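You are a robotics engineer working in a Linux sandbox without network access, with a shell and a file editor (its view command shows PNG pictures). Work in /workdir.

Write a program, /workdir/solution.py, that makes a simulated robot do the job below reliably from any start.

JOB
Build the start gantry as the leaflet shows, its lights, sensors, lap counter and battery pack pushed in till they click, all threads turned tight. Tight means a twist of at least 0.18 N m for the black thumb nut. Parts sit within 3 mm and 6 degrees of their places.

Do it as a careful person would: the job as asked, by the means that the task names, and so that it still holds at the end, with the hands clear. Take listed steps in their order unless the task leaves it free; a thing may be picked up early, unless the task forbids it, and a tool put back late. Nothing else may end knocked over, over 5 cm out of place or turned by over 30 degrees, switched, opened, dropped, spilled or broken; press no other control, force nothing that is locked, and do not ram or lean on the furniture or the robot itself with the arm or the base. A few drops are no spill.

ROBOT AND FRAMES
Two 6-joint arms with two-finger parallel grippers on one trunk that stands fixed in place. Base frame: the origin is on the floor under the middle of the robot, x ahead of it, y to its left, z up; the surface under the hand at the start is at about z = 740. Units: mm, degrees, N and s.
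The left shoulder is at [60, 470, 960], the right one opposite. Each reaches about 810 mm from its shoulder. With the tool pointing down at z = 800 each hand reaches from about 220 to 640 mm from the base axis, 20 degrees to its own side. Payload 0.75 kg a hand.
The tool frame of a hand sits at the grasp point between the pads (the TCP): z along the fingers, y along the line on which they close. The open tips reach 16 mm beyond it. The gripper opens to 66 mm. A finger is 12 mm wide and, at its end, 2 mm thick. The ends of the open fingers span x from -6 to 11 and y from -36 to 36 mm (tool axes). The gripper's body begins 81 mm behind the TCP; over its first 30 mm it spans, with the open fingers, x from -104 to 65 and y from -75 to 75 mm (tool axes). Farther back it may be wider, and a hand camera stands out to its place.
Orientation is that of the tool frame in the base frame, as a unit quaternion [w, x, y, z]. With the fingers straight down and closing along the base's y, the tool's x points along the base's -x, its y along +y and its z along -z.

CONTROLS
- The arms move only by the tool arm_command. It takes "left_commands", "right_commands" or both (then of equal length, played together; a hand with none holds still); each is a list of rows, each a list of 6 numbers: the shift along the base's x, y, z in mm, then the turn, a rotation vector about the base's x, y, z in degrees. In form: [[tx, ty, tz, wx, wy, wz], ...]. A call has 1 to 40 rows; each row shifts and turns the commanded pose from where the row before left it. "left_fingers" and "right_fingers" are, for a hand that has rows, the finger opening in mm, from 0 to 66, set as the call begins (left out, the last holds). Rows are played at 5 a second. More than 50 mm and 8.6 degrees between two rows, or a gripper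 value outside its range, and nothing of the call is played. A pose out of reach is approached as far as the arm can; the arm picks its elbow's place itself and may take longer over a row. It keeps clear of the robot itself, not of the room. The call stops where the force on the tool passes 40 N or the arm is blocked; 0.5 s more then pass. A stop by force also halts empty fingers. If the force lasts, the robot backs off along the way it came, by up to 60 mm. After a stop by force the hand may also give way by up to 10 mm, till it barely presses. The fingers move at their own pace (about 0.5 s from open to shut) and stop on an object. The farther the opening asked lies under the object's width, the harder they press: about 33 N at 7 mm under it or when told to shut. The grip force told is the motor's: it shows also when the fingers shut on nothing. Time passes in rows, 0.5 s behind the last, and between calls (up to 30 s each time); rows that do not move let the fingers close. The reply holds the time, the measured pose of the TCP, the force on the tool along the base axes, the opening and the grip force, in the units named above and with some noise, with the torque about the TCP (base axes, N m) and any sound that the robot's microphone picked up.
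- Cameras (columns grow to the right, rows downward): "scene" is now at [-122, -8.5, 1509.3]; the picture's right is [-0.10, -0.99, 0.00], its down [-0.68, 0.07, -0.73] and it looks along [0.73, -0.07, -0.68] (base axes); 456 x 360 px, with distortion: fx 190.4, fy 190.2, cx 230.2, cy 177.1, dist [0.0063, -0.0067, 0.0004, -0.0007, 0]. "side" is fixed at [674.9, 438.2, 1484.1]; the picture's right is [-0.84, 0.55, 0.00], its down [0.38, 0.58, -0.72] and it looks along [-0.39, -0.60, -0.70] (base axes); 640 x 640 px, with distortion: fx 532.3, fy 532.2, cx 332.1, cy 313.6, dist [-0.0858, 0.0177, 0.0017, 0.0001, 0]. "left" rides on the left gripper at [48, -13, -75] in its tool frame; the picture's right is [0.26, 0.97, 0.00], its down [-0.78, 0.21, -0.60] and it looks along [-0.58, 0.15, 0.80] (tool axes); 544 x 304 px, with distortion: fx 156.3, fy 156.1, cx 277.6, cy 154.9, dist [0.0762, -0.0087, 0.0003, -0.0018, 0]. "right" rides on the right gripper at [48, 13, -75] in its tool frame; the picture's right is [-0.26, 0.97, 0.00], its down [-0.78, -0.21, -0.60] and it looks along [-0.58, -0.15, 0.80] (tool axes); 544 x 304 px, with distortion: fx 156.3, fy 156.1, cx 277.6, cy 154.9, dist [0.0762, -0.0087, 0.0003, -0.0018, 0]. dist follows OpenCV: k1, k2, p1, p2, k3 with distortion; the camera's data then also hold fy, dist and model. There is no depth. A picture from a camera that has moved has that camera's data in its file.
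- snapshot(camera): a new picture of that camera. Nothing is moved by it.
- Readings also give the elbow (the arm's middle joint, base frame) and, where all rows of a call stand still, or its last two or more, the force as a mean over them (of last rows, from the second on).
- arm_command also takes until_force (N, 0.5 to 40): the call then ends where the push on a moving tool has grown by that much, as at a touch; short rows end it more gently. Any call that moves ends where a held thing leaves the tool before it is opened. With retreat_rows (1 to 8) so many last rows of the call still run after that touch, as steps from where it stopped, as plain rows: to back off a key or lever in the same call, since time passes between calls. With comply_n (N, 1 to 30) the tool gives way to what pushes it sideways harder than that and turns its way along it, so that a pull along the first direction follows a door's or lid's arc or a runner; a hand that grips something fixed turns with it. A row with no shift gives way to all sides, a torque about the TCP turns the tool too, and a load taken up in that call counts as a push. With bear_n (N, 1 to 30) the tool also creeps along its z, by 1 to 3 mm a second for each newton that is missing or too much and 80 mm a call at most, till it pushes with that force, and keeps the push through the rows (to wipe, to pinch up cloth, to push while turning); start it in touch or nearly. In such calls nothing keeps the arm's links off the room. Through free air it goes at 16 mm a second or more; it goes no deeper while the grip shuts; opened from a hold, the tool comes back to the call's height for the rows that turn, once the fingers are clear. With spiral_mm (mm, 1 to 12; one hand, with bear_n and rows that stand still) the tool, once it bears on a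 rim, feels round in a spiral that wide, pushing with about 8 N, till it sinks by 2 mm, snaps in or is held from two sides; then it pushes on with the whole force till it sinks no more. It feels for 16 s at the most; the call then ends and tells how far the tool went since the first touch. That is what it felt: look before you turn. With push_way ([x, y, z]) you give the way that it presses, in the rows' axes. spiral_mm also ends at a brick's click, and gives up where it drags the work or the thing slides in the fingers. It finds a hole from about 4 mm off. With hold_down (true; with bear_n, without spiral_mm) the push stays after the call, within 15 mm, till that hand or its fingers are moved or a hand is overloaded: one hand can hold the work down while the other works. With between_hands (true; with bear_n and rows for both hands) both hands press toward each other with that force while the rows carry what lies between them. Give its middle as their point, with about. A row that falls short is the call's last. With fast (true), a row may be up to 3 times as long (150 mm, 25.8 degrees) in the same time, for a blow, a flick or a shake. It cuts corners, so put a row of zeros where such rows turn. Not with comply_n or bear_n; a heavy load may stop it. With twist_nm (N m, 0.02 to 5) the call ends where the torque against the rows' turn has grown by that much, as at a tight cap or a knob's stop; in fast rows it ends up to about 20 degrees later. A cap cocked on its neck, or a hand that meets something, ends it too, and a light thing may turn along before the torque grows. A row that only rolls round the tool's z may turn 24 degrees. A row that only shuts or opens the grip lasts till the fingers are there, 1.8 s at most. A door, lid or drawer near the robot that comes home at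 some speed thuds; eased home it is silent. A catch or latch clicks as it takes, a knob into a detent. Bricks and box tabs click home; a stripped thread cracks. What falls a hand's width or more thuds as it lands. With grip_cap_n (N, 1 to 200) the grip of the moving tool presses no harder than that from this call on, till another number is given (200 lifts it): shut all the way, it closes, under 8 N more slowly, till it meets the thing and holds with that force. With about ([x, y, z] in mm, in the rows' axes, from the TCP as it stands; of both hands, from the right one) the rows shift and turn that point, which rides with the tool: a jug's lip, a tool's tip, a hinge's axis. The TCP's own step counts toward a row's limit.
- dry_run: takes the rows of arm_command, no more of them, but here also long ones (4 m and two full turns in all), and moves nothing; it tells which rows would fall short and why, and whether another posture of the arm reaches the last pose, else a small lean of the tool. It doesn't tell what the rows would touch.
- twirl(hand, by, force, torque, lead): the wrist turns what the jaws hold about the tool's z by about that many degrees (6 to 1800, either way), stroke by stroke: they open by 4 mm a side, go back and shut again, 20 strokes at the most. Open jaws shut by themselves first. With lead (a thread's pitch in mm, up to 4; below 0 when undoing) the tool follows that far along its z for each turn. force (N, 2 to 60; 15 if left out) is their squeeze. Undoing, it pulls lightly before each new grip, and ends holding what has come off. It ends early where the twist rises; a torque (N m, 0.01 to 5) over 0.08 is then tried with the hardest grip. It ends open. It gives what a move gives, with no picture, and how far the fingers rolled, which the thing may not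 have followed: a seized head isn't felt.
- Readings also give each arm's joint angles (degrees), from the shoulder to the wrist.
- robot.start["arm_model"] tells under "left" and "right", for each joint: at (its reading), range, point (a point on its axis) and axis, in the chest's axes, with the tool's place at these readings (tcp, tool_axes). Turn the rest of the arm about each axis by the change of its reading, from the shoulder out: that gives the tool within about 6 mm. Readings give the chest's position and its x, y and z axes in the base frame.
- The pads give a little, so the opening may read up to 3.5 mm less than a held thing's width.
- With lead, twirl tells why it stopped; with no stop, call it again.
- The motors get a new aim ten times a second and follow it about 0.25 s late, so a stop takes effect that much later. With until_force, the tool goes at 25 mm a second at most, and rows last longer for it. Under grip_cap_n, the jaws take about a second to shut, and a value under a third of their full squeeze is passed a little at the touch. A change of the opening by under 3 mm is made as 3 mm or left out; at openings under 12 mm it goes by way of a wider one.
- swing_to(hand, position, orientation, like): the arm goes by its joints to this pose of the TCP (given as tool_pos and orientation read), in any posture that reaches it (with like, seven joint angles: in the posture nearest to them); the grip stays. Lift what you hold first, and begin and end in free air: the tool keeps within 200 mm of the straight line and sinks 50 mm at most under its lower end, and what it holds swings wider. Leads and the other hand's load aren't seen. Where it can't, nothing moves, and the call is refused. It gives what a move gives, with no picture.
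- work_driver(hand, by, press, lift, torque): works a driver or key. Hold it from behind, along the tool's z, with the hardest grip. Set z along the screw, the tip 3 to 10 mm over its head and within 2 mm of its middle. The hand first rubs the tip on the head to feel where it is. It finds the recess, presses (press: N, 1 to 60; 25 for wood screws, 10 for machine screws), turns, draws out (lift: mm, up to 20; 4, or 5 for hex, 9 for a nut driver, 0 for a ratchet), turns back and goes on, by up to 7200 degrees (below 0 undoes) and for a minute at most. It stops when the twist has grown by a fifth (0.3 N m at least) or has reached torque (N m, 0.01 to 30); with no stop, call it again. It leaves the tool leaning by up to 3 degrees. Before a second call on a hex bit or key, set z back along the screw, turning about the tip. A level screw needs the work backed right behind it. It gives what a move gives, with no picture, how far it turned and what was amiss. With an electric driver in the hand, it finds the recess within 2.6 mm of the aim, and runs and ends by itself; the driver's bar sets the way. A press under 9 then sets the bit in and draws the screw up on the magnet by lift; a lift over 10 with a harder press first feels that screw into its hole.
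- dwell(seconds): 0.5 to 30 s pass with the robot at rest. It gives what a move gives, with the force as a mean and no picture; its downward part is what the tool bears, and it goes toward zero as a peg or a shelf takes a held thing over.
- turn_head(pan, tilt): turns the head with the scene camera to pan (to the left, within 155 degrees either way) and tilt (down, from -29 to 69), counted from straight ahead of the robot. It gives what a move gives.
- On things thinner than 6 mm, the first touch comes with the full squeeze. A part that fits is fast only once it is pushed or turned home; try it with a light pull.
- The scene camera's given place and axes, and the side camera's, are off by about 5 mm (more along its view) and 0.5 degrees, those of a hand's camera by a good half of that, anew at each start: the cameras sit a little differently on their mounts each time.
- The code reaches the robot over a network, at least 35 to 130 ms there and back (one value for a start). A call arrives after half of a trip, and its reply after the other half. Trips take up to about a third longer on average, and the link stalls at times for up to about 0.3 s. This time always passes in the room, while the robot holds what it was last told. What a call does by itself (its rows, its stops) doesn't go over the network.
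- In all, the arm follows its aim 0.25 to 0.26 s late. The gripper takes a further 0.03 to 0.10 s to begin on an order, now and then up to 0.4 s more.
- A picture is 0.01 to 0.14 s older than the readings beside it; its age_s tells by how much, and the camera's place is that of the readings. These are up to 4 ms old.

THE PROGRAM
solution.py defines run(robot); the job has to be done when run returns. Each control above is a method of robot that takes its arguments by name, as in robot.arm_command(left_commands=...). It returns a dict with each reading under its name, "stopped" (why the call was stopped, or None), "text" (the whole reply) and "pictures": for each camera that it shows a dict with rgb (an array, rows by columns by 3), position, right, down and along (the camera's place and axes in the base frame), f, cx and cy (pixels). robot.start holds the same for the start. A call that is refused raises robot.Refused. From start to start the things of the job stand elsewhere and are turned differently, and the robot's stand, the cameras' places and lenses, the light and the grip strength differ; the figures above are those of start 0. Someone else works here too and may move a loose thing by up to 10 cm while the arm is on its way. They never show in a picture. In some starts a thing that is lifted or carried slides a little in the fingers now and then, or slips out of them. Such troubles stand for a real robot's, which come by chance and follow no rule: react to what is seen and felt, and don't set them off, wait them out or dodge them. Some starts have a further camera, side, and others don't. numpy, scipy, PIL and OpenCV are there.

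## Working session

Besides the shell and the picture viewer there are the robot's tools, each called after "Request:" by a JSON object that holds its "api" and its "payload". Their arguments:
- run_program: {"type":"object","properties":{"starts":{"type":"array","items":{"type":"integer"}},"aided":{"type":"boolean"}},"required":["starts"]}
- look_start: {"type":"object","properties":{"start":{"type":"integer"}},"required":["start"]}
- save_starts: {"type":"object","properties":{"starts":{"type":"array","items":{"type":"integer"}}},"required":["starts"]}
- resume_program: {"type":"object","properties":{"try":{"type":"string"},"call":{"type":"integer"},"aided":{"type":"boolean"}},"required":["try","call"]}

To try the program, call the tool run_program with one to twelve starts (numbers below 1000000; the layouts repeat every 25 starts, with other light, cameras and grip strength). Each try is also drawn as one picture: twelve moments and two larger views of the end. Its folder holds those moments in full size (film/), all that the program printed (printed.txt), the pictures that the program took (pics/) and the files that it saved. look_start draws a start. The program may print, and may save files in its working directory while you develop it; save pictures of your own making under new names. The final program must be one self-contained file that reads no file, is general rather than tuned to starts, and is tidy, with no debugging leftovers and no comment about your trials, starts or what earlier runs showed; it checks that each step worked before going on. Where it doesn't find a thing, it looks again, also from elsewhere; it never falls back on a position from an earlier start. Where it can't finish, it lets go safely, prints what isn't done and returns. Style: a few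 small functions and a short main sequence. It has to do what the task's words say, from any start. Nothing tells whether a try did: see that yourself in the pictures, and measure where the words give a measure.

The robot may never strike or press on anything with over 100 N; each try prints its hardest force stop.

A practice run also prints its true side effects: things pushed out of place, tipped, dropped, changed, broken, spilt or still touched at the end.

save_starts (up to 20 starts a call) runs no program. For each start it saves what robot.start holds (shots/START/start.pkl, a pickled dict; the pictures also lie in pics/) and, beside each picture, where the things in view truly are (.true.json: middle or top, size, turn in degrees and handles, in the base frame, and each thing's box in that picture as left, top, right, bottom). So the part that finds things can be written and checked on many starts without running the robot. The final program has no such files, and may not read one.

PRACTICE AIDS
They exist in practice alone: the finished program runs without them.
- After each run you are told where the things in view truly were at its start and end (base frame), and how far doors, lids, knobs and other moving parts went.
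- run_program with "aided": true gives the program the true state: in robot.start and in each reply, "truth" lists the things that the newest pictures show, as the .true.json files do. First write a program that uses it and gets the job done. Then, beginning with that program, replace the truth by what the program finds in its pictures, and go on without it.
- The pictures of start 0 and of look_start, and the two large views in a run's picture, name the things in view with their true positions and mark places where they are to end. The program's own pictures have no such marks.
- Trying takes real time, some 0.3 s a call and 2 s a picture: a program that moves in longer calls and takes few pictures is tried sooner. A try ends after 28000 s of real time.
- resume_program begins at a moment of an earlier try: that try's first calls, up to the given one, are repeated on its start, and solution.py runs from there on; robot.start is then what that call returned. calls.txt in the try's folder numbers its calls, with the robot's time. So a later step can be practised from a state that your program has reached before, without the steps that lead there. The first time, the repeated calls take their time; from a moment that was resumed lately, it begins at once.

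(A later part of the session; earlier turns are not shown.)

```bash
cd /workdir; ls; ls dev dev/src; wc -l dev/src/*.py dev/x0.py dev/y*.py; ls runs
```

```text
__pycache__
dev
kin0.py
pics
runs
shots
solution.py
start0
up.py
v
dev:
build.sh
cal.pkl
cal2.pkl
dims.py
dims2.py
e2.py
e3.py
found.pkl
head.py
kin.py
lib.py
sh.py
src
t1.py
t10.py
t11.py
t12.py
t13.py
t14.py
t15.py
t16.py
t17.py
t18.py
t19.py
t2.py
t20.py
t21.py
t22.py
t23.py
t24.py
t3.py
t4.py
t5.py
t6.py
t7.py
t8.py
t9.py
util.py
x0.py
x1.py
y0.py
y1.py
y2.py
y3.py
yz.py

dev/src:
a_geom.py
b_shapes.py
c_models.py
d_vision.py
e_arm.py
   71 dev/src/a_geom.py
   97 dev/src/b_shapes.py
   65 dev/src/c_models.py
  235 dev/src/d_vision.py
  147 dev/src/e_arm.py
   67 dev/x0.py
   98 dev/y0.py
   28 dev/y1.py
   10 dev/y2.py
   18 dev/y3.py
    3 dev/yz.py
  839 total
003_start0
004_start3
005_start1
005_start14
005_start2
006_start1
007_start1
007_start3
007_start6
008_start0
008_start18
009_start18
009_start43
010_start18
010_start43
011_start18
011_start43
012_start1
012_start26
013_start1
014_start43
```

```bash
cd /workdir/dev; cat src/a_geom.py src/b_shapes.py src/c_models.py
```

```text
import cv2
import numpy as np
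from scipy.optimize import least_squares
from scipy.spatial import ConvexHull
from scipy.spatial.transform import Rotation

# ---------------------------------------------------------------- geometry
# A pose is a 4x4 matrix, or a stack of them; lengths are in mm and angles in degrees.

X, Y, Z = np.eye(3)


def unit(v):
    return np.asarray(v, float) / (np.linalg.norm(v, axis=-1, keepdims=True) + 1e-12)


def rot(vector):
    return Rotation.from_rotvec(np.array(vector, float), degrees=True).as_matrix()


def rotvec(R):
    return Rotation.from_matrix(np.array(R[..., :3, :3])).as_rotvec(degrees=True)


def angle(a, b):
    return float(np.degrees(np.arccos(np.clip(unit(a) @ unit(b), -1, 1))))


def wrap(a, period=360.0):
    return (a + period / 2) % period - period / 2


def heading(v):
    return float(np.degrees(np.arctan2(v[1], v[0])))


def level(azimuth):
    return rot(azimuth * Z) @ X


def align(a, b):
    """The shortest turn that takes direction a to direction b."""
    return rot(unit(np.cross(a, b)) * angle(a, b))


def pose(p=(0, 0, 0), R=np.eye(3)):
    T = np.zeros(np.broadcast_shapes(np.shape(p)[:-1], np.shape(R)[:-2]) + (4, 4))
    T[..., :3, :3], T[..., :3, 3], T[..., 3, 3] = R, p, 1
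    return T


def inv(T):
    return np.linalg.inv(T)


def apply(T, points):
    return np.asarray(points) @ T[..., :3, :3].swapaxes(-1, -2) + (T[:, None, :3, 3] if T.ndim > 2 else T[:3, 3])


def shifted(T, shift):
    return pose(T[..., :3, 3] + shift, T[..., :3, :3])


def nudged(T, step):
    """T shifted by step[:3] and turned by step[3:] about its own origin, in the outer axes."""
    return pose(T[..., :3, 3] + step[..., :3], rot(step[..., 3:]) @ T[..., :3, :3])


def difference(A, B):
    """The step that nudges B onto A."""
    return np.concatenate([A[..., :3, 3] - B[..., :3, 3], rotvec(A[..., :3, :3] @ B[..., :3, :3].swapaxes(-1, -2))], -1)


# ---------------------------------------------------------------- shapes
# Every thing is a list of convex solids of one colour each.

# name: typical red, green and blue; hue and its tolerance; the ranges of saturation and of brightness
COLOURS = dict(table=((118, 148, 118), 120, 40, (0.11, 0.42), (45, 400)),
               mirror=((105, 125, 105), 0, 200, (-1, 2), (-99, 400)),
               plate=((82, 82, 82), 0, 200, (-1, 0.17), (50, 135)),
               white=((215, 213, 195), 20, 200, (-1, 0.17), (140, 400)),
               steel=((165, 160, 145), 30, 50, (-1, 0.33), (75, 400)),
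               black=((32, 32, 32), 0, 200, (-1, 0.45), (-99, 72)),
               pit=((35, 32, 28), 0, 200, (-1, 2), (-99, 85)),
               hand=((25, 25, 22), 0, 200, (-1, 2), (-99, 50)),
               red=((165, 42, 33), 2, 12, (0.45, 2), (35, 400)),
               orange=((205, 100, 30), 22, 10, (0.69, 2), (50, 400)),
               wood=((160, 112, 62), 30, 12, (0.35, 0.7), (40, 400)),
               yellow=((200, 165, 35), 48, 10, (0.5, 2), (50, 400)),
               green=((38, 135, 58), 133, 25, (0.46, 2), (30, 400)),
               blue=((42, 80, 150), 218, 22, (0.35, 2), (35, 400)),
               purple=((85, 42, 115), 275, 30, (0.28, 2), (25, 400)))
CODE = {name: i for i, name in enumerate(COLOURS)}
PALETTE = np.array([entry[0] for entry in COLOURS.values()], float)


class Solid:
    """A convex body. With `face` it is a print on a surface that looks that way."""

    def __init__(self, points, colour, face=None, traced=True):
        points = np.asarray(points, float)
        if face is not None:
            points = np.vstack([points, points - 0.02 * np.asarray(face)])
        hull = ConvexHull(points)
        planes = hull.equations
        self.points, self.colour, self.flat = points[hull.vertices], CODE[colour], face is not None
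        self.planes = planes[np.unique(planes.round(4) + 0.0, axis=0, return_index=True)[1]]
        self.middle = (points.min(0) + points.max(0)) / 2
        self.radius = np.linalg.norm(points - self.middle, axis=1).max()
        self.facets = np.concatenate([points[hull.simplices], planes[:, None, :3]], 1)
        self.edges = []
        for i, neighbours in enumerate(hull.neighbors if traced else []):
            for k, j in enumerate(neighbours):
                n, m = planes[i, :3], planes[j, :3]
                if i < j and n @ m < 0.9999 and (face is None or max(n @ face, m @ face) > 0.99):
                    ends = points[np.delete(hull.simplices[i], k)]
                    self.edges.append(np.vstack([ends, n, m] if face is None else [ends, face, face]))

    def height(self, points):
        """About how far points lie outside the solid."""
        return (points @ self.planes[:, :3].T + self.planes[:, 3]).max(-1)

    def entry(self, origin, rays):
        """How far each unit ray goes till it enters the solid."""
        slope = rays @ self.planes[:, :3].T
        t = -(self.planes[:, :3] @ origin + self.planes[:, 3]) / np.where(slope == 0, 1e-12, slope)
        first, last = np.where(slope < 0, t, 0).max(1), np.where(slope >= 0, t, np.inf).min(1)
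        return np.where((first <= last) & (last > 0), first, np.inf)


class Shape:
    def __init__(self, *solids, dots=500):
        self.solids = solids
        self.edges = np.array([e for s in solids for e in s.edges]).reshape(-1, 4, 3)
        self.owner = np.array([i for i, s in enumerate(solids) for _ in s.edges], int)
        self.points = np.vstack([s.points for s in solids])
        self.middle = (self.points.min(0) + self.points.max(0)) / 2
        self.radius = np.linalg.norm(self.points - self.middle, axis=1).max()
        self.scatter(dots)

    def scatter(self, count):
        """Spread dots evenly over the outer surface, each with its normal and colour."""
        a, b, c, normals = np.vstack([s.facets for s in self.solids]).transpose(1, 0, 2)
        owners = np.array([i for i, s in enumerate(self.solids) for _ in s.facets])
        areas = np.linalg.norm(np.cross(b - a, c - a), axis=1) / 2
        self.dot_area, k = areas.sum() / count, np.arange(count) + 0.5
        i = np.searchsorted(np.cumsum(areas), k * self.dot_area)
        u, v = np.sqrt((np.cumsum(areas)[i] - k * self.dot_area) / areas[i])[:, None], (k * 0.618034 % 1)[:, None]
        dots = a[i] + u * ((b - a)[i] + v * (c - b)[i])
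        lifted = dots + np.multiply.outer([0.05, 0.1, 0.15, 0.2], normals[i]) - 0.01 * normals[i]
        bare = np.all([(s.height(lifted) > 0).all(0) | (owners[i] == j) for j, s in enumerate(self.solids)], 0)
        self.dots, self.normals = dots[bare], normals[i][bare]
        self.colours = np.array([s.colour for s in self.solids])[owners[i][bare]]


def box(xs, ys, zs, colour, **options):
    return Solid([(x, y, z) for x in np.atleast_1d(xs) for y in np.atleast_1d(ys) for z in np.atleast_1d(zs)],
                 colour, **options)


def lathe(profile, colour, x=0.0, y=0.0, **options):
    turns = np.radians(np.arange(7.5, 360, 15))
    return Solid([(x + 1.005 * r * np.cos(a), y + 1.005 * r * np.sin(a), z) for r, z in profile for a in turns],
                 colour, **options)


def span(middle, width):
    return middle - width / 2, middle + width / 2


# ---------------------------------------------------------------- the things
# A thing's frame lies at the middle of its foot, with the axes that it has in the finished gantry.

TABLE, PLATE = 740.0, 6.0


def socket(x, y, outer, inner, top, colour):
    (a, b), (c, d), (e, f), (g, h) = span(x, outer[0]), span(y, outer[1]), span(x, inner[0]), span(y, inner[1])
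    return [box(xs, ys, (PLATE, top), colour)
            for xs, ys in [((a, e), (c, d)), ((f, b), (c, d)), ((e, f), (c, g)), ((e, f), (h, d))]]


def base_shape():
    solids = [box(span(0, 110), span(0, 350), (0, PLATE), 'plate'),
              box((9.5, 39.5), span(0, 239), PLATE + 0.2, 'black', face=Z)]
    solids += [box(span(14.5 + 10 * i, 10), span(9.955 * (11.5 - j), 9.955), PLATE + 0.25, 'white', face=Z)
               for i in range(3) for j in range(24) if (i + j) % 2 == 0]
    solids += [box((-54.3, 2.3), span(y, 3.2), PLATE + 0.1, 'white', face=Z) for y in (-108, 0, 108)]
    solids += socket(-33, 137, (22.7, 54), (8, 33), 16.5, 'black')
    solids += socket(-33, -148, (26.3, 35.3), (18.3, 27.3), 21.8, 'black')
    for y in (-150, 150):
        solids += socket(25, y, (33.1, 33.1), (22.8, 22.8), 25.6, 'red')
    return Shape(*solids, dots=2500)


def post_shape():
    groove = box(11.05, span(0, 3.8), (24, 78), 'pit', face=X)
    return Shape(box(span(0, 22), span(0, 22), (0, 80), 'mirror'), box(span(0, 22), span(0, 22), 80.05, 'steel', face=Z),
                 lathe([(3, 80), (3, 106)], 'steel'),
                 *[Solid(groove.points @ rot(a * Z).T, 'pit', face=level(a)) for a in (0, 90, 180, 270)], dots=900)


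def beam_shape():
    rings = [(85, 'blue', 12.5, 6.3), (40, 'red', 9.4, 3.2), (0, 'yellow', 9.4, 3.2), (-40, 'green', 9.4, 3.2),
             (-85, 'blue', 12.5, 6.3)]
    return Shape(box(span(0, 32), span(0, 332), (0, 16), 'white'),
                 *[lathe([(outer, 16.05)], colour, y=y, face=Z) for y, colour, outer, _ in rings],
                 *[lathe([(inner, 16.1)], 'pit', y=y, face=Z) for y, _, _, inner in rings],
                 *[lathe([(3.3, 16.1)], 'pit', y=y, face=Z) for y in (-150, 150)], dots=1500)


def light_shape(colour):
    dome = [(11, 22)] + [(11 * np.cos(a), 36 + 8 * np.sin(a)) for a in np.radians([0, 20, 40, 60, 78])]
    return Shape(lathe([(1.2, 0), (3, 3), (3, 13)], 'steel'), lathe([(12, 13), (12, 22)], 'black'), lathe(dome, colour))


def finger_shape(side):
    tip = [(-0.2, 0, 16.1), (-0.2, 1.2, 16.1), (10.1, 0, 16), (10.1, 1.2, 16), (21.1, 4.4, -36), (21.1, 21.2, -36),
           (-23.9, 6, -55), (-23.9, 20, -55)]
    root = [(x, y, z) for x, z in [(21.1, -36), (25, -45), (30, -50), (32.5, -56), (30, -62), (-8, -62), (-8, -55)]
            for y in (7, 24)]
    return Shape(Solid(np.multiply(tip, [1, side, 1]), 'hand'), Solid(np.multiply(root, [1, side, 1]), 'hand', traced=False))


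BASE, POST, BEAM = base_shape(), post_shape(), beam_shape()
LIGHTS = {colour: light_shape(colour) for colour in ('red', 'yellow', 'green')}
NUT = Shape(lathe([(8, 0), (8, 4.5)], 'black'), lathe([(13, 4.5), (13, 14.5)], 'black'))
SENSOR = Shape(lathe([(4.5, 0), (6, 1.5), (6, 22)], 'black'), lathe([(10, 22), (10, 35), (9, 37.2), (7, 38)], 'blue'))
COUNTER = Shape(box(span(0, 8), span(0, 32), (0, 10), 'black'), box(span(0, 18), span(0, 54), (10, 46), 'orange'),
                box(-9.05, span(0, 46), (17, 41), 'plate', face=-X))
BATTERY = Shape(box(span(0, 17.5), span(0, 26.5), (0, 48), 'purple'), box(-8.8, span(0, 23), (18.5, 45), 'yellow', face=-X))
HOLDER = Shape(box((-135, -45), (-345, -205), (0, 24), 'wood'), box((-45, 15), (-345, -205), (0, 4), 'wood'))
FINGERS = {side: finger_shape(side) for side in (-1, 1)}
```

```bash
cd /workdir/dev; cat src/d_vision.py src/e_arm.py
```

```text
# ---------------------------------------------------------------- pictures and fitting

GAMMA = 1.35


class View:
    """A picture with its lens and the pose of its camera."""

    def __init__(self, picture, camera=None):
        self.rgb = np.asarray(picture['rgb'], np.float32)
        self.focal = np.array([picture['f'], picture.get('fy', picture['f'])])
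        self.centre = np.array([picture['cx'], picture['cy']])
        self.lens = np.array(picture.get('dist', np.zeros(5)), float)
        axes = np.column_stack([picture['right'], picture['down'], picture['along']])
        self.given = pose(picture['position'], Rotation.from_matrix(axes).as_matrix())
        self.camera = self.given if camera is None else camera
        self.size = np.array(self.rgb.shape[1::-1])

    def pixels(self, points):
        """Pixels of points given in the camera's frame."""
        depth = np.maximum(points[..., 2], 1e-3)
        x, y = points[..., 0] / depth, points[..., 1] / depth
        k1, k2, p1, p2, k3 = self.lens
        r2 = np.minimum(x * x + y * y, 5.0)
        gain = 1 + r2 * (k1 + r2 * (k2 + r2 * k3))
        bent = [x * gain + 2 * p1 * x * y + p2 * (r2 + 2 * np.minimum(x * x, 5)),
                y * gain + 2 * p2 * x * y + p1 * (r2 + 2 * np.minimum(y * y, 5))]
        return np.where(points[..., 2:] > 1, np.stack(bent, -1) * self.focal + self.centre, -1e4)

    def project(self, points):
        return self.pixels(apply(inv(self.camera), points))

    def rays(self, pixels):
        """Unit rays through pixels, in the camera's frame."""
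        goal = (np.asarray(pixels, float) - self.centre) / self.focal
        flat = goal.copy()
        for _ in range(8):
            ahead = np.concatenate([flat, np.ones_like(flat[..., :1])], -1)
            flat += 0.85 * (goal - (self.pixels(10 * ahead) - self.centre) / self.focal)
        return unit(np.concatenate([flat, np.ones_like(flat[..., :1])], -1))

    def on_plane(self, pixels, z):
        rays = self.rays(pixels) @ self.camera[:3, :3].T
        return self.camera[:3, 3] + rays * (z - self.camera[2, 3]) / np.minimum(rays[..., 2:], -1e-3)

    def inside(self, pixels, margin=2):
        return ((pixels >= margin) & (pixels <= self.size - 1 - margin)).all(-1)

    def sample(self, pixels, image=None):
        grid = pixels.astype(np.float32)
        return cv2.remap(self.rgb if image is None else image, grid[..., 0], grid[..., 1], cv2.INTER_CUBIC,
                         borderMode=cv2.BORDER_REPLICATE)

    def balance(self, table):
        """Take out the colour cast, so that the points `table` have the table's colour, and class the pixels."""
        pixels = self.project(table)
        seen = self.sample(pixels[self.inside(pixels)][None])[0]
        seen = seen[(seen[:, 1] > 1.04 * np.maximum(seen[:, 0], seen[:, 2])) & (seen[:, 1] > 60)]
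        if len(seen) > 10:
            self.rgb *= (PALETTE[CODE['table']] / np.median(seen, 0)).astype(np.float32)
        hue, saturation, brightness = cv2.split(cv2.cvtColor(cv2.GaussianBlur(self.rgb, (0, 0), 0.6), cv2.COLOR_RGB2HSV))

        def within(values, low, high, softness):
            return np.clip(np.minimum(values - low, high - values) / softness + 0.5, 0, 1)

        self.likeness = np.array([np.maximum(within(wrap(hue - middle), -width, width, 6), saturation < 0.06)
                                  * within(saturation, *rich, 0.08) * within(brightness, *bright, 24)
                                  for _, middle, width, rich, bright in COLOURS.values()], np.float32)
        self.explain([])

    def explain(self, things):
        """Rate each pixel for each colour from -1 to 1; with 0 where known things hide it or account for it."""
        self.evidence = 2 * self.likeness - 1
        self.evidence[CODE['mirror']] = np.minimum(self.evidence[CODE['table']], 0) / 3
        for shape, T in things:
            masks = {}
            for solid in shape.solids:
                pixels = self.pixels(apply(T, solid.points))
                if (pixels > -1e4).all():
                    mask = masks.setdefault(solid.colour, np.zeros(self.rgb.shape[:2], np.uint8))
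                    cv2.fillConvexPoly(mask, cv2.convexHull(pixels.round().astype(np.int32)), 1)
            for colour, mask in masks.items():
                mask = cv2.dilate(mask, np.ones((3, 3), np.uint8)) > 0
                alike = np.linalg.norm(PALETTE - PALETTE[colour], axis=1) < 100
                for c in np.flatnonzero(alike):
                    self.evidence[c, mask] = np.minimum(self.evidence[c, mask], 0)
                if colour == CODE['hand']:
                    self.evidence[:, mask] = 0

    def blobs(self, colour, least=6):
        """The middles and sizes of the unexplained patches of a colour."""
        _, _, stats, middles = cv2.connectedComponentsWithStats(np.uint8(self.evidence[CODE[colour]] > 0))
        large = stats[1:, cv2.CC_STAT_AREA] >= least
        return middles[1:][large], stats[1:, cv2.CC_STAT_AREA][large]


def match(shape, poses, views):
    """For each pose: the evidence for the shape's colours where it would appear, and how much of it was seen."""
    score, seen = np.zeros((2, len(poses)))
    for view in views:
        T = (inv(view.camera) @ poses).astype(np.float32)
        points = apply(T, shape.dots.astype(np.float32))
        facing = -np.einsum('nmk,nmk->nm', shape.normals.astype(np.float32) @ T[:, :3, :3].swapaxes(1, 2), points)
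        n, m = np.nonzero(facing > 0)
        points = points[n, m]
        pixels = view.pixels(points)
        areas = shape.dot_area * view.focal[0] ** 2 * facing[n, m] / np.linalg.norm(points, axis=1) ** 3
        u, v = np.clip(pixels + 0.5, 0, view.size - 1).astype(int).T
        values = view.evidence[shape.colours[m], v, u] * view.inside(pixels, 0)
        score += np.bincount(n, areas * values, len(poses))
        seen += np.bincount(n, areas * np.abs(values), len(poses))
    return score, seen


def climb(shape, poses, views, spread, rounds=9, brood=24):
    """Improve each pose by random steps about the shape's middle, of shrinking size. Returns the best first."""
    centre, rng = pose(shape.middle), np.random.default_rng(0)
    poses = poses @ centre
    for size in np.geomspace(1, 0.15, rounds):
        steps = rng.normal(size=(len(poses), brood, 6)) * size * np.asarray(spread)
        steps[:, 0] = 0
        trials = nudged(np.repeat(poses, brood, 0), steps.reshape(-1, 6))
        scores = match(shape, trials @ inv(centre), views)[0].reshape(-1, brood)
        poses = trials.reshape(-1, brood, 4, 4)[np.arange(len(poses)), scores.argmax(1)]
    return poses[np.argsort(-scores.max(1))] @ inv(centre)


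def cast(things, rays):
    """For camera rays and (shape, pose in the camera's frame) pairs: depth, thing, solid and colour hit first."""
    depth = np.full(len(rays), np.inf)
    hit = np.tile([-1, -1, CODE['table']], (len(rays), 1))
    for i, (shape, T) in enumerate(things):
        origin, local = inv(T)[:3, 3], rays @ T[:3, :3]

        def passing(body, among):
            offset = body.middle - origin
            return among[offset @ offset - (local[among] @ offset) ** 2 < body.radius ** 2]

        near = passing(shape, np.arange(len(rays)))
        for j, solid in enumerate(shape.solids if len(near) else []):
            index = passing(solid, near)
            t = solid.entry(origin, local[index])
            nearer = t < depth[index]
            depth[index[nearer]], hit[index[nearer]] = t[nearer], (i, j, solid.colour)
    return depth, hit[:, 0], hit[:, 1], hit[:, 2]


def outline(view, things, which, spacing):
    """Visible points on the colour edges of things[which]: model points, pixels, normals and colour steps."""
    shape, T = things[which]
    a, b, n, m = shape.edges.transpose(1, 0, 2)
    sight = inv(T)[:3, 3] - a
    front, other = (n * sight).sum(1) > 0, (m * sight).sum(1) > 0
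    sharp = ((n * m).sum(1) < 0.6) | (n == m).all(1)
    shown = (front != other) | (front & sharp)
    a, b, owner = a[shown], b[shown], shape.owner[shown]
    ends = apply(T, a), apply(T, b)
    length = np.linalg.norm(unit(ends[0]) - unit(ends[1]), axis=1) * view.focal[0]
    marks = np.arange(spacing / 2, length.sum(), spacing)
    i = np.searchsorted(np.cumsum(length), marks)
    points = b[i] + (a - b)[i] * ((np.cumsum(length)[i] - marks) / length[i])[:, None]
    seen = apply(T, points)
    pixels = view.pixels(seen)
    normals = unit(view.pixels(apply(T, points + 0.05 * unit(b - a)[i])) - pixels) @ [[0, 1], [-1, 0]]
    good = view.inside(pixels, 3)
    points, seen, pixels, normals, owner = points[good], seen[good], pixels[good], normals[good], owner[i][good]
    sides = [cast(things, view.rays(pixels + s * normals)) for s in (-1.0, 1.0)]
    own = [(thing == which) & (solid == owner) for _, thing, solid, _ in sides]
    hidden = [~o & (s[0] < np.linalg.norm(seen, axis=1) - 3) & ((s[1] != which) | (s[3] == CODE['hand']))
              for o, s in zip(own, sides)]
    steps = PALETTE[sides[1][3]] - PALETTE[sides[0][3]]
    good = (own[0] != own[1]) & ~hidden[0] & ~hidden[1] & (np.linalg.norm(steps, axis=1) > 40)
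    return points[good], pixels[good], normals[good], steps[good]


def find_edges(view, pixels, normals, steps, reach):
    """Along each normal, the three places most like the expected colour step, and how like it they are."""
    s = np.arange(-reach - 1.0, reach + 1.01, 0.5)
    lines = pixels[:, None] + s[:, None] * normals[:, None]
    aside = 0.7 * normals[:, None, ::-1] * [1, -1]
    profile = (view.sample(lines - aside) + view.sample(lines) + view.sample(lines + aside)) / 3
    mean = np.maximum(profile.mean(1, keepdims=True), 25)
    profile = mean * (np.maximum(profile, 0) / mean) ** GAMMA / GAMMA
    change = profile[:, 2:] - profile[:, :-2]
    rise = (change * unit(steps)[:, None]).sum(2)
    likeness = np.clip(rise / (np.linalg.norm(change, axis=2) + 1), 0, 1) ** 3
    strength = np.minimum(rise / (0.2 * np.linalg.norm(steps, axis=1, keepdims=True)), 1 + rise / 300) * likeness
    before, here, after = rise[:, :-2], rise[:, 1:-1], rise[:, 2:]
    strength = np.where((here >= before) & (here > after) & (here > 5), strength[:, 1:-1], 0)
    places = s[2:-2] + 0.25 * (before - after) / np.minimum(before - 2 * here + after, -1e-6)
    best = np.argsort(-strength, axis=1)[:, :3]
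    return np.take_along_axis(places, best, 1), np.take_along_axis(strength, best, 1)


def fit_edges(views, arrange, fitted, spread, reaches=(6, 3, 2), spacing=2.5, noise=0.7):
    """Find the parameters x (prior: 0 +- spread) for which the things' edges lie on the pictures' edges.

    arrange(x) gives, for each view, (shape, pose in the camera's frame) pairs; `fitted` says which are traced.
    Returns x, its covariance, and for each traced thing the number of edge points and the share that agree.
    """
    spread = np.asarray(spread, float)
    x, information = np.zeros(len(spread)), np.diag(spread ** -2.0)
    counts = np.zeros((len(fitted), 2))
    for reach in reaches:
        scenes, data = arrange(x), []
        for v, view in enumerate(views):
            for k, which in enumerate(fitted):
                points, pixels, normals, steps = outline(view, scenes[v], which, spacing)
                if len(points):
                    data.append((v, k, points, pixels, normals, *find_edges(view, pixels, normals, steps, reach)))
        if not data:
            break

        def offsets(x):
            scenes = arrange(x)
            return np.concatenate([((views[v].pixels(apply(scenes[v][fitted[k]][1], points)) - pixels) * normals).sum(1)
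                                   for v, k, points, pixels, normals, *_ in data])

        places, strengths = (np.vstack([d[i] for d in data]) for i in (5, 6))
        start, origin = x.copy(), offsets(x)
        J = np.column_stack([(offsets(x + 0.01 * s * e) - origin) / (0.01 * s) for s, e in zip(spread, np.eye(len(x)))])
        for width in np.r_[np.geomspace(reach, 0.7, 8), 0.7, 0.7]:
            misses = places - (origin + J @ (x - start))[:, None]
            weights = strengths / (1 + (misses / width) ** 2) ** 2
            best = np.arange(len(misses)), weights.argmax(1)
            miss, weight = misses[best], weights[best] / noise ** 2
            information = J.T @ (J * weight[:, None]) + np.diag(spread ** -2.0)
            x = x + np.linalg.solve(information, J.T @ (weight * miss) - x / spread ** 2)
        agree = (np.abs(miss) < 0.9) & (strengths[best] > 0.25)
        owner = np.concatenate([np.full(len(d[2]), d[1]) for d in data])
        counts = np.array([[(owner == k).sum(), agree[owner == k].sum() / max((owner == k).sum(), 1)]
                           for k in range(len(fitted))])
    return x, np.linalg.inv(information), counts


# ---------------------------------------------------------------- kinematics
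# These functions take and give stacks of joint angles and poses.

SIDES = dict(left=-1.0, right=1.0)
UPPER_ARM, FOREARM, HAND_LENGTH = np.array([59.6, 0, 300]), 300.0, 199.75
LOWEST, HIGHEST = np.array([[-150, -95, 22, -166, 16, -166], [150, 64, 168, 166, 119, 166]])


def shoulder(side):
    return np.array([60, -470 * side, 960])


def chain(side, q):
    """The tool's poses, and a point on and the direction of each joint's axis."""
    frames, axes = [np.eye(3)], []
    for angles, axis in zip(np.atleast_2d(q).T, (side * Z, Y, Y, side * Z, Y, side * Z)):
        frames.append(frames[-1] @ rot(np.outer(angles, axis)))
        axes.append(frames[-1] @ axis)
    elbow = shoulder(side) + frames[2] @ UPPER_ARM
    wrist, root = elbow + FOREARM * frames[3] @ Z, shoulder(side) + 0 * elbow
    tool = pose(wrist + HAND_LENGTH * frames[6] @ Z, frames[6])
    return tool, np.stack([root, root, elbow, wrist, wrist, wrist], 1), np.stack(axes, 1)


def unchain(side, T):
    """Joint angles for the tool's poses; NaN where they are out of reach."""
    x, y, z = (T[:, :3, 3] - HAND_LENGTH * T[:, :3, 2] - shoulder(side)).T
    upper, crook = np.linalg.norm(UPPER_ARM), np.arctan2(UPPER_ARM[0], UPPER_ARM[2])
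    cosine = (x * x + y * y + z * z - upper ** 2 - FOREARM ** 2) / (2 * upper * FOREARM)
    bend = np.arccos(np.clip(cosine, -1, 1))
    lift = np.arctan2(np.hypot(x, y), z) - np.arctan2(FOREARM * np.sin(bend), upper + FOREARM * np.cos(bend))
    waist = np.arctan2(y, x)
    M = (rot(np.outer(np.degrees(waist), Z)) @ rot(np.outer(np.degrees(lift + bend), Y))).transpose(0, 2, 1) @ T[:, :3, :3]
    q = np.column_stack([side * waist, lift - crook, bend + crook, side * np.arctan2(M[:, 1, 2], M[:, 0, 2]),
                         np.arccos(np.clip(M[:, 2, 2], -1, 1)), side * np.arctan2(M[:, 2, 1], -M[:, 2, 0])])
    return np.where(cosine[:, None] < 1, np.degrees(q), np.nan)


def jacobian(side, q, point):
    """The shift of a point that rides with the tool, and the tool's turn, for a degree of each joint."""
    _, origins, axes = chain(side, q)
    return np.vstack([np.radians(np.cross(axes[0], point - origins[0])).T, axes[0].T])


def gravity(side, q):
    """The moment of the arm's own weight on each joint, in N m."""
    tool, origins, axes = chain(side, q)
    links = [((origins[:, 0] + origins[:, 2]) / 2, 2), ((origins[:, 2] + origins[:, 3]) / 2, 3),
             (tool[:, :3] @ [-10, 0, -130, 1], 6)]
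    return sum((axes * np.cross(middle[:, None] - origins, -0.0078 * Z)).sum(2) * (np.arange(6) < borne_by)
               for middle, borne_by in links)


# ---------------------------------------------------------------- the arms

MOUNTS = dict(left=pose([48.2, -12.7, -74.6], rot([-31.13, -23.98, 72.42])),
              right=pose([48.2, 12.7, -74.6], rot([-25.67, -33.36, 100.78])))
DROOP = np.array([0.3, 0.157, 0.118, 1.0, 0.44, 1.0])  # degrees that a joint sinks under its command for each N m
PLAY = np.array([0.1, 0.18, 0.2, 0.05, 0.07, 0.05])    # degrees that a command leads before the joint's friction yields
GRIND = np.array([0, 0.08, 0.05, 0, 0.17, 0])          # and more of them for each N m


class Flaws:
    """How an arm differs from its readings: joint zeros, sag, the place of its foot and its camera's seat."""

    SPREAD = np.r_[0.7, 0.7, 0.7, 3, 3, 3, 0.01, 0.1, 0.15, 0.7, 0.7, 0.7, 7, 7, 4, 2, 2, 4, 0.3, 0.3, 0.3]

    def __init__(self, name, values=np.zeros(21)):
        self.side, self.values = SIDES[name], values
        self.zeros, self.sag, self.foot = values[:6], values[6:12], values[12:15]
        self.mount = MOUNTS[name] @ pose(values[15:18], rot(values[18:]))

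    def tools(self, q):
        return pose(self.foot) @ chain(self.side, q + self.zeros + self.sag * gravity(self.side, q))[0]

    def joints(self, tools):
        q = unchain(self.side, pose(-self.foot) @ tools.reshape(-1, 4, 4)) - self.zeros
        return q - self.sag * gravity(self.side, np.nan_to_num(q))


class Arm:
    def __init__(self, robot, name):
        self.robot, self.name, self.side = robot, name, SIDES[name]
        self.flaws, self.sightings = Flaws(name), []
        self.read(robot.start)
        self.aim = None

    def read(self, reply):
        """Take in a reply; the tool's pose refines the coarsely rounded joint angles."""
        q = np.delete(np.array(reply[self.name + '_joint angles'], float), 2)
        turn = Rotation.from_quat(np.roll(reply[self.name + '_orientation'], -1)).as_matrix()
        told, weights = pose(reply[self.name + '_tool_pos'], turn), np.repeat([0.4, 0.7], 3)
        J = jacobian(self.side, q, told[:3, 3]) * weights[:, None]
        self.q = q + np.linalg.solve(J.T @ J + np.eye(6), J.T @ (weights * difference(told, chain(self.side, q)[0][0])))
        self.width, self.force = reply[self.name + '_grip_width'], np.array(reply[self.name + '_force'])
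        self.stopped = reply.get('stopped')
        return reply

    @property
    def tool(self):
        return self.flaws.tools(self.q[None])[0]

    def command(self, rows, fingers=None, **options):
        if fingers is not None:
            options[self.name + '_fingers'] = float(fingers)
        return self.read(self.robot.arm_command(**{self.name + '_commands': np.asarray(rows).tolist()}, **options))

    def eased(self, q, way=0):
        """The commands that bring the joints to q as they move that way, or let them hang there at rest."""
        moments = gravity(self.side, q)
        return q - DROOP * moments + way * (PLAY + GRIND * np.abs(moments))

    def anchor(self):
        """Make the commanded pose known again, as is needed at the start and after a touch."""
        self.aim = chain(self.side, self.eased(self.q))[0][0]
        turn = np.roll(Rotation.from_matrix(self.aim[:3, :3]).as_quat(), 1)
        self.read(self.robot.swing_to(hand=self.name, position=self.aim[:3, 3].tolist(), orientation=turn.tolist()))

    def play(self, commands, **options):
        """Send joint commands as rows."""
        for batch in np.array_split(commands, (len(commands) + 39) // 40):
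            aims = [self.aim, *chain(self.side, batch)[0]]
            self.command([difference(b, a) for a, b in zip(aims, aims[1:])], **options)
            self.aim = None if self.stopped else aims[-1]
            if self.stopped:
                return False
        return True

    def follow(self, path, rest=1, **options):
        """Move through joint angles, each joint's command leading by its play. False if the arm was stopped."""
        if self.aim is None:
            self.anchor()
        path = np.vstack([path] + [path[-1]] * rest)
        steps = np.diff(np.vstack([self.q, path]), axis=0)
        way = np.where(np.abs(steps) > 0.02, np.sign(steps), 0)
        way[len(path) - rest:] = way[len(path) - rest - 1]
        return self.play(self.eased(path, way), **options)

    def between(self, start, goal, pace=1.0):
        """Joint angles from start to goal in steps that fit into rows, slowing down at the end."""
        tools = chain(self.side, np.linspace(start, goal, 21))[0]
        steps = difference(tools[1:], tools[:-1]).reshape(-1, 2, 3)
        count = int(20 * (np.linalg.norm(steps, axis=2) / [32, 6]).max() / pace) + 1
        shares = np.r_[np.arange(1, count), count - 0.3, count] / count
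        return start + np.outer(shares, goal - start)
```

```bash
cd /workdir/dev; cat x0.py y0.py
```

```text
import pickle,time
np.set_printoptions(precision=2,suppress=True,linewidth=170)
GRID=np.array([(x,y,0) for x in np.arange(-230,80,12) for y in np.arange(-550,420,12)],float)
ROUGH=Shape(*[s for s in BASE.solids if not(s.flat and s.middle[0]>5 and abs(s.middle[1])<125)],box((9.5,39.5),span(0,240),PLATE+0.05,'mirror',face=Z),dots=1500)
DOWN=np.diag([-1.,1,-1])
LOG=[]
def fit_flaws(name,S):
    q=np.array([s[0] for s in S]);C=np.array([s[1] for s in S]);W=np.array([s[2] for s in S])
    def f(x):
        F=Flaws(name,x*Flaws.SPREAD)
        return np.r_[(W@difference(F.tools(q)@F.mount,C)[...,None]).ravel(),x]
    r=least_squares(f,np.zeros(21),loss='soft_l1',f_scale=2);return Flaws(name,r.x*Flaws.SPREAD),np.sqrt(np.mean(r.fun**2))
def fingers(M,w): return [(FINGERS[s],inv(M)@pose([0,s*(w+1)/2,0])) for s in(-1,1)]
def snap(a,B,tag=''):
    a.read(a.robot.dwell(seconds=0.5))
    pic=a.robot.snapshot(camera=a.name)['pictures'][a.name]
    LOG.append(dict(kind='snap',cam=a.name,tag=tag,pic=pic,q=a.q,width=a.width,flaws=a.flaws.values))
    v=View(pic,a.tool@a.flaws.mount);v.balance(apply(B,GRID));v.occ=fingers(a.flaws.mount,a.width);v.explain(v.occ)
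    return v
def sight(a,v,B):
    rng=np.random.default_rng(0)
    if len(a.sightings)<3:
        cams=np.array([F.tools(a.q[None])[0]@F.mount for F in [Flaws(a.name,a.flaws.values+rng.normal(size=21)*Flaws.SPREAD*(0.5 if a.sightings else 1)) for _ in range(150)]])
        P=v.camera@inv(cams)@B
        P=P[np.argsort(-match(ROUGH,P,[v])[0])[:5]]
        C=B@inv(climb(ROUGH,P,[v],[8,8,8,2,2,3],rounds=12,brood=20)[0])@v.camera
    else: C=v.camera
    x,cov,n=fit_edges([v],lambda x:[[(BASE,inv(nudged(C,x))@B)]+v.occ],[0],[8,8,8,4,4,4],reaches=(6,4,2,2),spacing=3)
    C=nudged(C,x);d=difference(inv(C)@B,inv(v.camera)@B)
    if n[0,0]>120 and n[0,1]>0.65:
        a.sightings.append((a.q,C,np.linalg.cholesky(np.linalg.inv(cov+np.diag([.15,.15,.15,.04,.04,.04])**2)).T))
        a.flaws,chi=fit_flaws(a.name,a.sightings);LOG[-1]['sight']=(C,cov)
        print(a.name,'sight',n[0],difference(C@inv(a.flaws.mount),v.camera@inv(a.flaws.mount)),'chi %.2f'%chi,a.q.round())
    else: print(a.name,'bad sight',n[0])
def go(a,T,pace=1.0,**k):
    q=a.flaws.joints(T)[0]
    if not((q>LOWEST)&(q<HIGHEST)).all(): print('unreachable',T[:3,3],q);return False
    ok=a.follow(a.between(a.q,q,pace),**k)
    if not ok: print('stopped',a.stopped)
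    return ok
def line(a,T,step=15,**k):
    T0=a.tool;d=difference(T,T0);n=int(max(np.linalg.norm(d[:3])/step,np.linalg.norm(d[3:])/4))+1
    q=a.flaws.joints(nudged(T0,np.outer(np.arange(1,n+1)/n,d)))
    if not((q>LOWEST-3)&(q<HIGHEST+3)).all(): print('unreachable line',T[:3,3],q[-1]);return False
    ok=a.follow(q,**k)
    if not ok: print('stopped',a.stopped)
    return ok
def aimed(p,az,lean,roll=0):
    return pose(p,rot(az*Z)@rot(-lean*Y)@DOWN@rot(roll*Z))
def park(a): go(a,aimed([300,-330*a.side,980],0,0))
def calibrate(a,B):
    s=a.side;b=B[:3,3]
    for off,az,lean,roll in [((-60,60,150),30,15,0),((-40,110,140),-10,25,-35),((-70,20,130),75,20,50),((-90,40,150),0,55,0),((-20,90,135),40,5,-60),((-50,70,135),60,30,170)]:
        p=b+np.multiply(off,[1,-s,1])
        for k in range(8):
            T=aimed(p,s*az,lean,s*roll);q=a.flaws.joints(T)[0]
            if ((q>LOWEST)&(q<HIGHEST)).all() and q[2]>30: break
            p=p+15*unit((shoulder(s)-p)*[1,1,0])
        if go(a,T): sight(a,snap(a,B,'cal'),B)
def begin(robot):
    T=robot.start['truth'];get=lambda n:[np.array(t['centre']) for t in T if t['name']==n]
    B=pose([*get('start line base')[0][:2],740]);A={h:Arm(robot,h) for h in SIDES}
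    for a in A.values(): park(a)
    for a in A.values(): calibrate(a,B);go(a,shifted(aimed(a.tool[:3,3],a.side*40,20),30*Z));park(a)
    return A,B,get
def save(): pickle.dump(LOG,open('log.pkl','wb'))

import os
class Thing:
    def __init__(s,name,shape,T): s.name,s.shape,s.T=name,shape,T
class St: pass
S=St()
def checkpoint(name):
    for a in S.A.values(): r=a.read(a.robot.dwell(seconds=0.5))
    d=dict(B=S.B,things={k:t.T for k,t in S.things.items()},arms={h:(a.flaws.values,a.sightings,a.aim,a.held and a.held.name,a.grip) for h,a in S.A.items()},truth=S.truth)
    pickle.dump(d,open(f'state_{name}.pkl','wb'));print('CHECKPOINT',name,r['t']);save()
SHAPES=dict(post=POST,beam=BEAM,nut=NUT,sensor=SENSOR,counter=COUNTER,battery=BATTERY,**LIGHTS)
def restore(robot,path):
    d=pickle.load(open(path,'rb'));S.B=d['B'];S.truth=d['truth'];S.things={k:Thing(k,SHAPES[k.rstrip('012')],T) for k,T in d['things'].items()}
    S.A={h:Arm(robot,h) for h in SIDES}
    for h,a in S.A.items():
        v,a.sightings,a.aim,n,a.grip=d['arms'][h];a.flaws=Flaws(h,v);a.held=S.things.get(n)
    return S.A['left'],S.A['right']
def get(n): return [np.array(t['centre']) for t in S.truth if t['name']==n]
def fresh(robot):
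    S.A,S.B,_=begin(robot);S.truth=robot.start['truth'];S.things={}
    for a in S.A.values(): a.held=a.grip=None
    return S.A['left'],S.A['right']
def resting(shape,R,xy,z=740):
    T=pose(R=R);P=apply(T,shape.points);m=apply(T,shape.middle[None])[:,0]
    return pose(np.c_[xy[0]-m[:,0],xy[1]-m[:,1],z-P[...,2].min(1)],R)
def scene_of(C,a,skip=()):
    return [(BASE,inv(C)@S.B)]+[(t.shape,inv(C)@t.T) for t in S.things.values() if t is not a.held and t not in skip]
def find(name,views,c,tilts,z=740):
    sh=SHAPES[name.rstrip('012')];R=np.array([rot(a*Z)@rot(b*Y) for a in range(0,360,15) for b in tilts]);P=resting(sh,R,c,z)
    P=climb(sh,P[np.argsort(-match(sh,P,views)[0])[:8]],views,[4,4,1,1,1,10])[0];M=pose(sh.middle)
    x,cov,n=fit_edges(views,lambda x:[[(sh,inv(v.camera)@nudged(P@M,x)@inv(M))]+v.occ for v in views],[0],[3,3,1.5,2,2,6],reaches=(3,2,2),spacing=2)
    T=nudged(P@M,x)@inv(M);print('find',name,apply(T,sh.middle)-c,'tilt %.1f yaw %.1f'%(angle(T[:3,2],Z),heading(T[:3,0])),n[0])
    S.things[name]=t=Thing(name,sh,T);return t
def settle(a,T,trim=0,back=12):
    """run-up from above"""
    q=a.flaws.joints(shifted(T,np.outer([1,1,.7,.4,.2,0],back*Z)));way=np.sign(q[-1]-q[0])*(np.abs(q[-1]-q[0])>0.05)
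    a.follow(a.flaws.joints(shifted(T,np.outer([.7,1.3],back*Z))))
    a.way=way;a.play(a.eased(np.vstack([q,q[-1]]),way)+trim)
    return q[-1]-a.q
def sink(a,T,dz,trim,force=0,n=None,**k):
    """continue down from T by dz, pushing with force at the held part"""
    n=n or int(abs(dz)/2.5)+1
    q=a.flaws.joints(shifted(T,np.outer(np.r_[np.arange(1,n+1)/n,1],-dz*Z)));p=apply(T@a.grip,a.held.shape.middle) if a.held else T[:3,3]
    tau=np.degrees(jacobian(a.side,q[-1],p-dz*Z)[:3].T@(-force*Z))/1000
    a.play(a.eased(q,a.way)+trim+DROOP*tau,**k)
def inspect(a,tag,traced=(),spread=(2,1,2,3,3,3)):
    """fit camera and grip; returns true tool pose"""
    v=snap(a,S.B,tag);C=v.camera;M=a.flaws.mount;h=a.held
    def arr(x):
        sc=scene_of(nudged(C,x[:6]),a)
        return [([(h.shape,inv(M)@pose(x[6:9],rot(x[9:12]))@a.grip)] if h else [])+sc+v.occ]
    names=([h.name] if h else [])+['base']+[t.name for t in S.things.values() if t is not h]
    idx=[i for i,n in enumerate(names) if n=='base' or n in traced or (h and i==0)]
    x,cov,n=fit_edges([v],arr,idx,[2,2,2,.6,.6,.6,*spread],reaches=(5,3,2,2),spacing=2.5)
    LOG[-1]['scene']=[(nm,T) for nm,(_,T) in zip(names,arr(x)[0])];LOG[-1]['occ']=[T for _,T in v.occ]
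    if h: a.grip=pose(x[6:9],rot(x[9:12]))@a.grip
    T=nudged(C,x[:6])@inv(M);print(' inspect',tag,'tool',difference(T,a.tool),'grip',x[6:],n.round(2).tolist())
    return T
def show(a,r,tag):
    print('  ',tag,'stop',r['stopped'],'F',a.force,'M',r[a.name+'_moment'],'w',a.width,r[a.name+'_grip_force'],'tool',a.tool[:3,3]-S.B[:3,3]);txt=r['text']
    extra=[l for l in txt.split('\n') if not l.startswith(('left_','right_','t:','chest','head'))];extra=[l for l in extra if 'joints allow' not in l];extra and print('     |',' '.join(extra)[:400]);print(txt) if tag=='twirl' else 0
def grip(a,w,n=3,**k):
    if a.aim is None: a.anchor()
    return a.command(np.zeros((n,6)),fingers=w,**k)
def hover(a,goal,tag,traced=(),rounds=4):
    """bring held thing to pose goal by vision"""
    bias=np.eye(4);trim=np.zeros(6)
    for i in range(rounds):
        want=inv(bias)@goal@inv(a.grip);res=settle(a,want,trim);e0=difference(a.tool,want)
        T=inspect(a,tag,traced,(2,1,2,3,3,3) if i==0 else (.5,.5,.5,1,1,1));bias=T@inv(a.tool);e=difference(T@a.grip,goal)
        print('  hover',i,'res',res,e0[:3],'err',e)
        if np.linalg.norm(e[:2])<0.5 and abs(e[2])<1.2 and np.linalg.norm(e[3:])<1 or i==rounds-1: break
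        trim=trim+res*(1 if i==0 else 0.7)
    return bias,want,trim
def pick(a,t,T,w,opening=None,**k):
    grip(a,opening or min(66,w+24),1)
    up=shifted(T,-70*T[:3,2]);line(a,up);line(a,shifted(T,-20*T[:3,2]));line(a,T,step=8);print('  pick res',difference(T,a.tool))
    show(a,grip(a,0,5,**k),'shut');a.held=t;a.grip=inv(a.tool)@t.T;a.grip[1,3]-=apply(a.grip,t.shape.middle)[1]
def release(a,bias=np.eye(4),w=None):
    a.held.T=bias@a.tool@a.grip;a.held=None;show(a,grip(a,w or min(66,a.width+16),4),'open')
def approach_view(a,c,az,h=110,lean=0,tag='find'):
    T=aimed(np.r_[c[:2],740+h],az,lean);go(a,shifted(T,max(0,170-h)*Z));line(a,T);return snap(a,S.B,tag)

def lower(a,bias,goal,steps,force=8):
    for dz in steps:
        line(a,inv(bias)@shifted(goal,dz*Z)@inv(a.grip),step=2.5,until_force=force);st=a.stopped
        print('   down',dz,'F',a.force,'part',difference(bias@a.tool@a.grip,goal))
        if a.aim is None: break
_cmd=Arm.command
def _logged(a,rows,fingers=None,**k):
    q0=a.q;r=_cmd(a,rows,fingers,**k);aim=a.aim
    if aim is not None:
        for row in np.asarray(rows,float): aim=nudged(aim,row)
    LOG.append(dict(kind='cmd',arm=a.name,q0=q0,q=a.q,aim=aim,n=len(rows),F=a.force,M=np.array(r[a.name+'_moment']),stop=r['stopped'],k=k,t=r['t'],w=a.width,tag=getattr(a,'tag',''),held=getattr(a,'held',None) and a.held.name,text=r['text']))
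    for l in r['text'].split('\n'):
        if not l.startswith(('left','right','t:','chest','head')) and l.strip(): print('      ||',l[:200])
    return r
Arm.command=_logged
```

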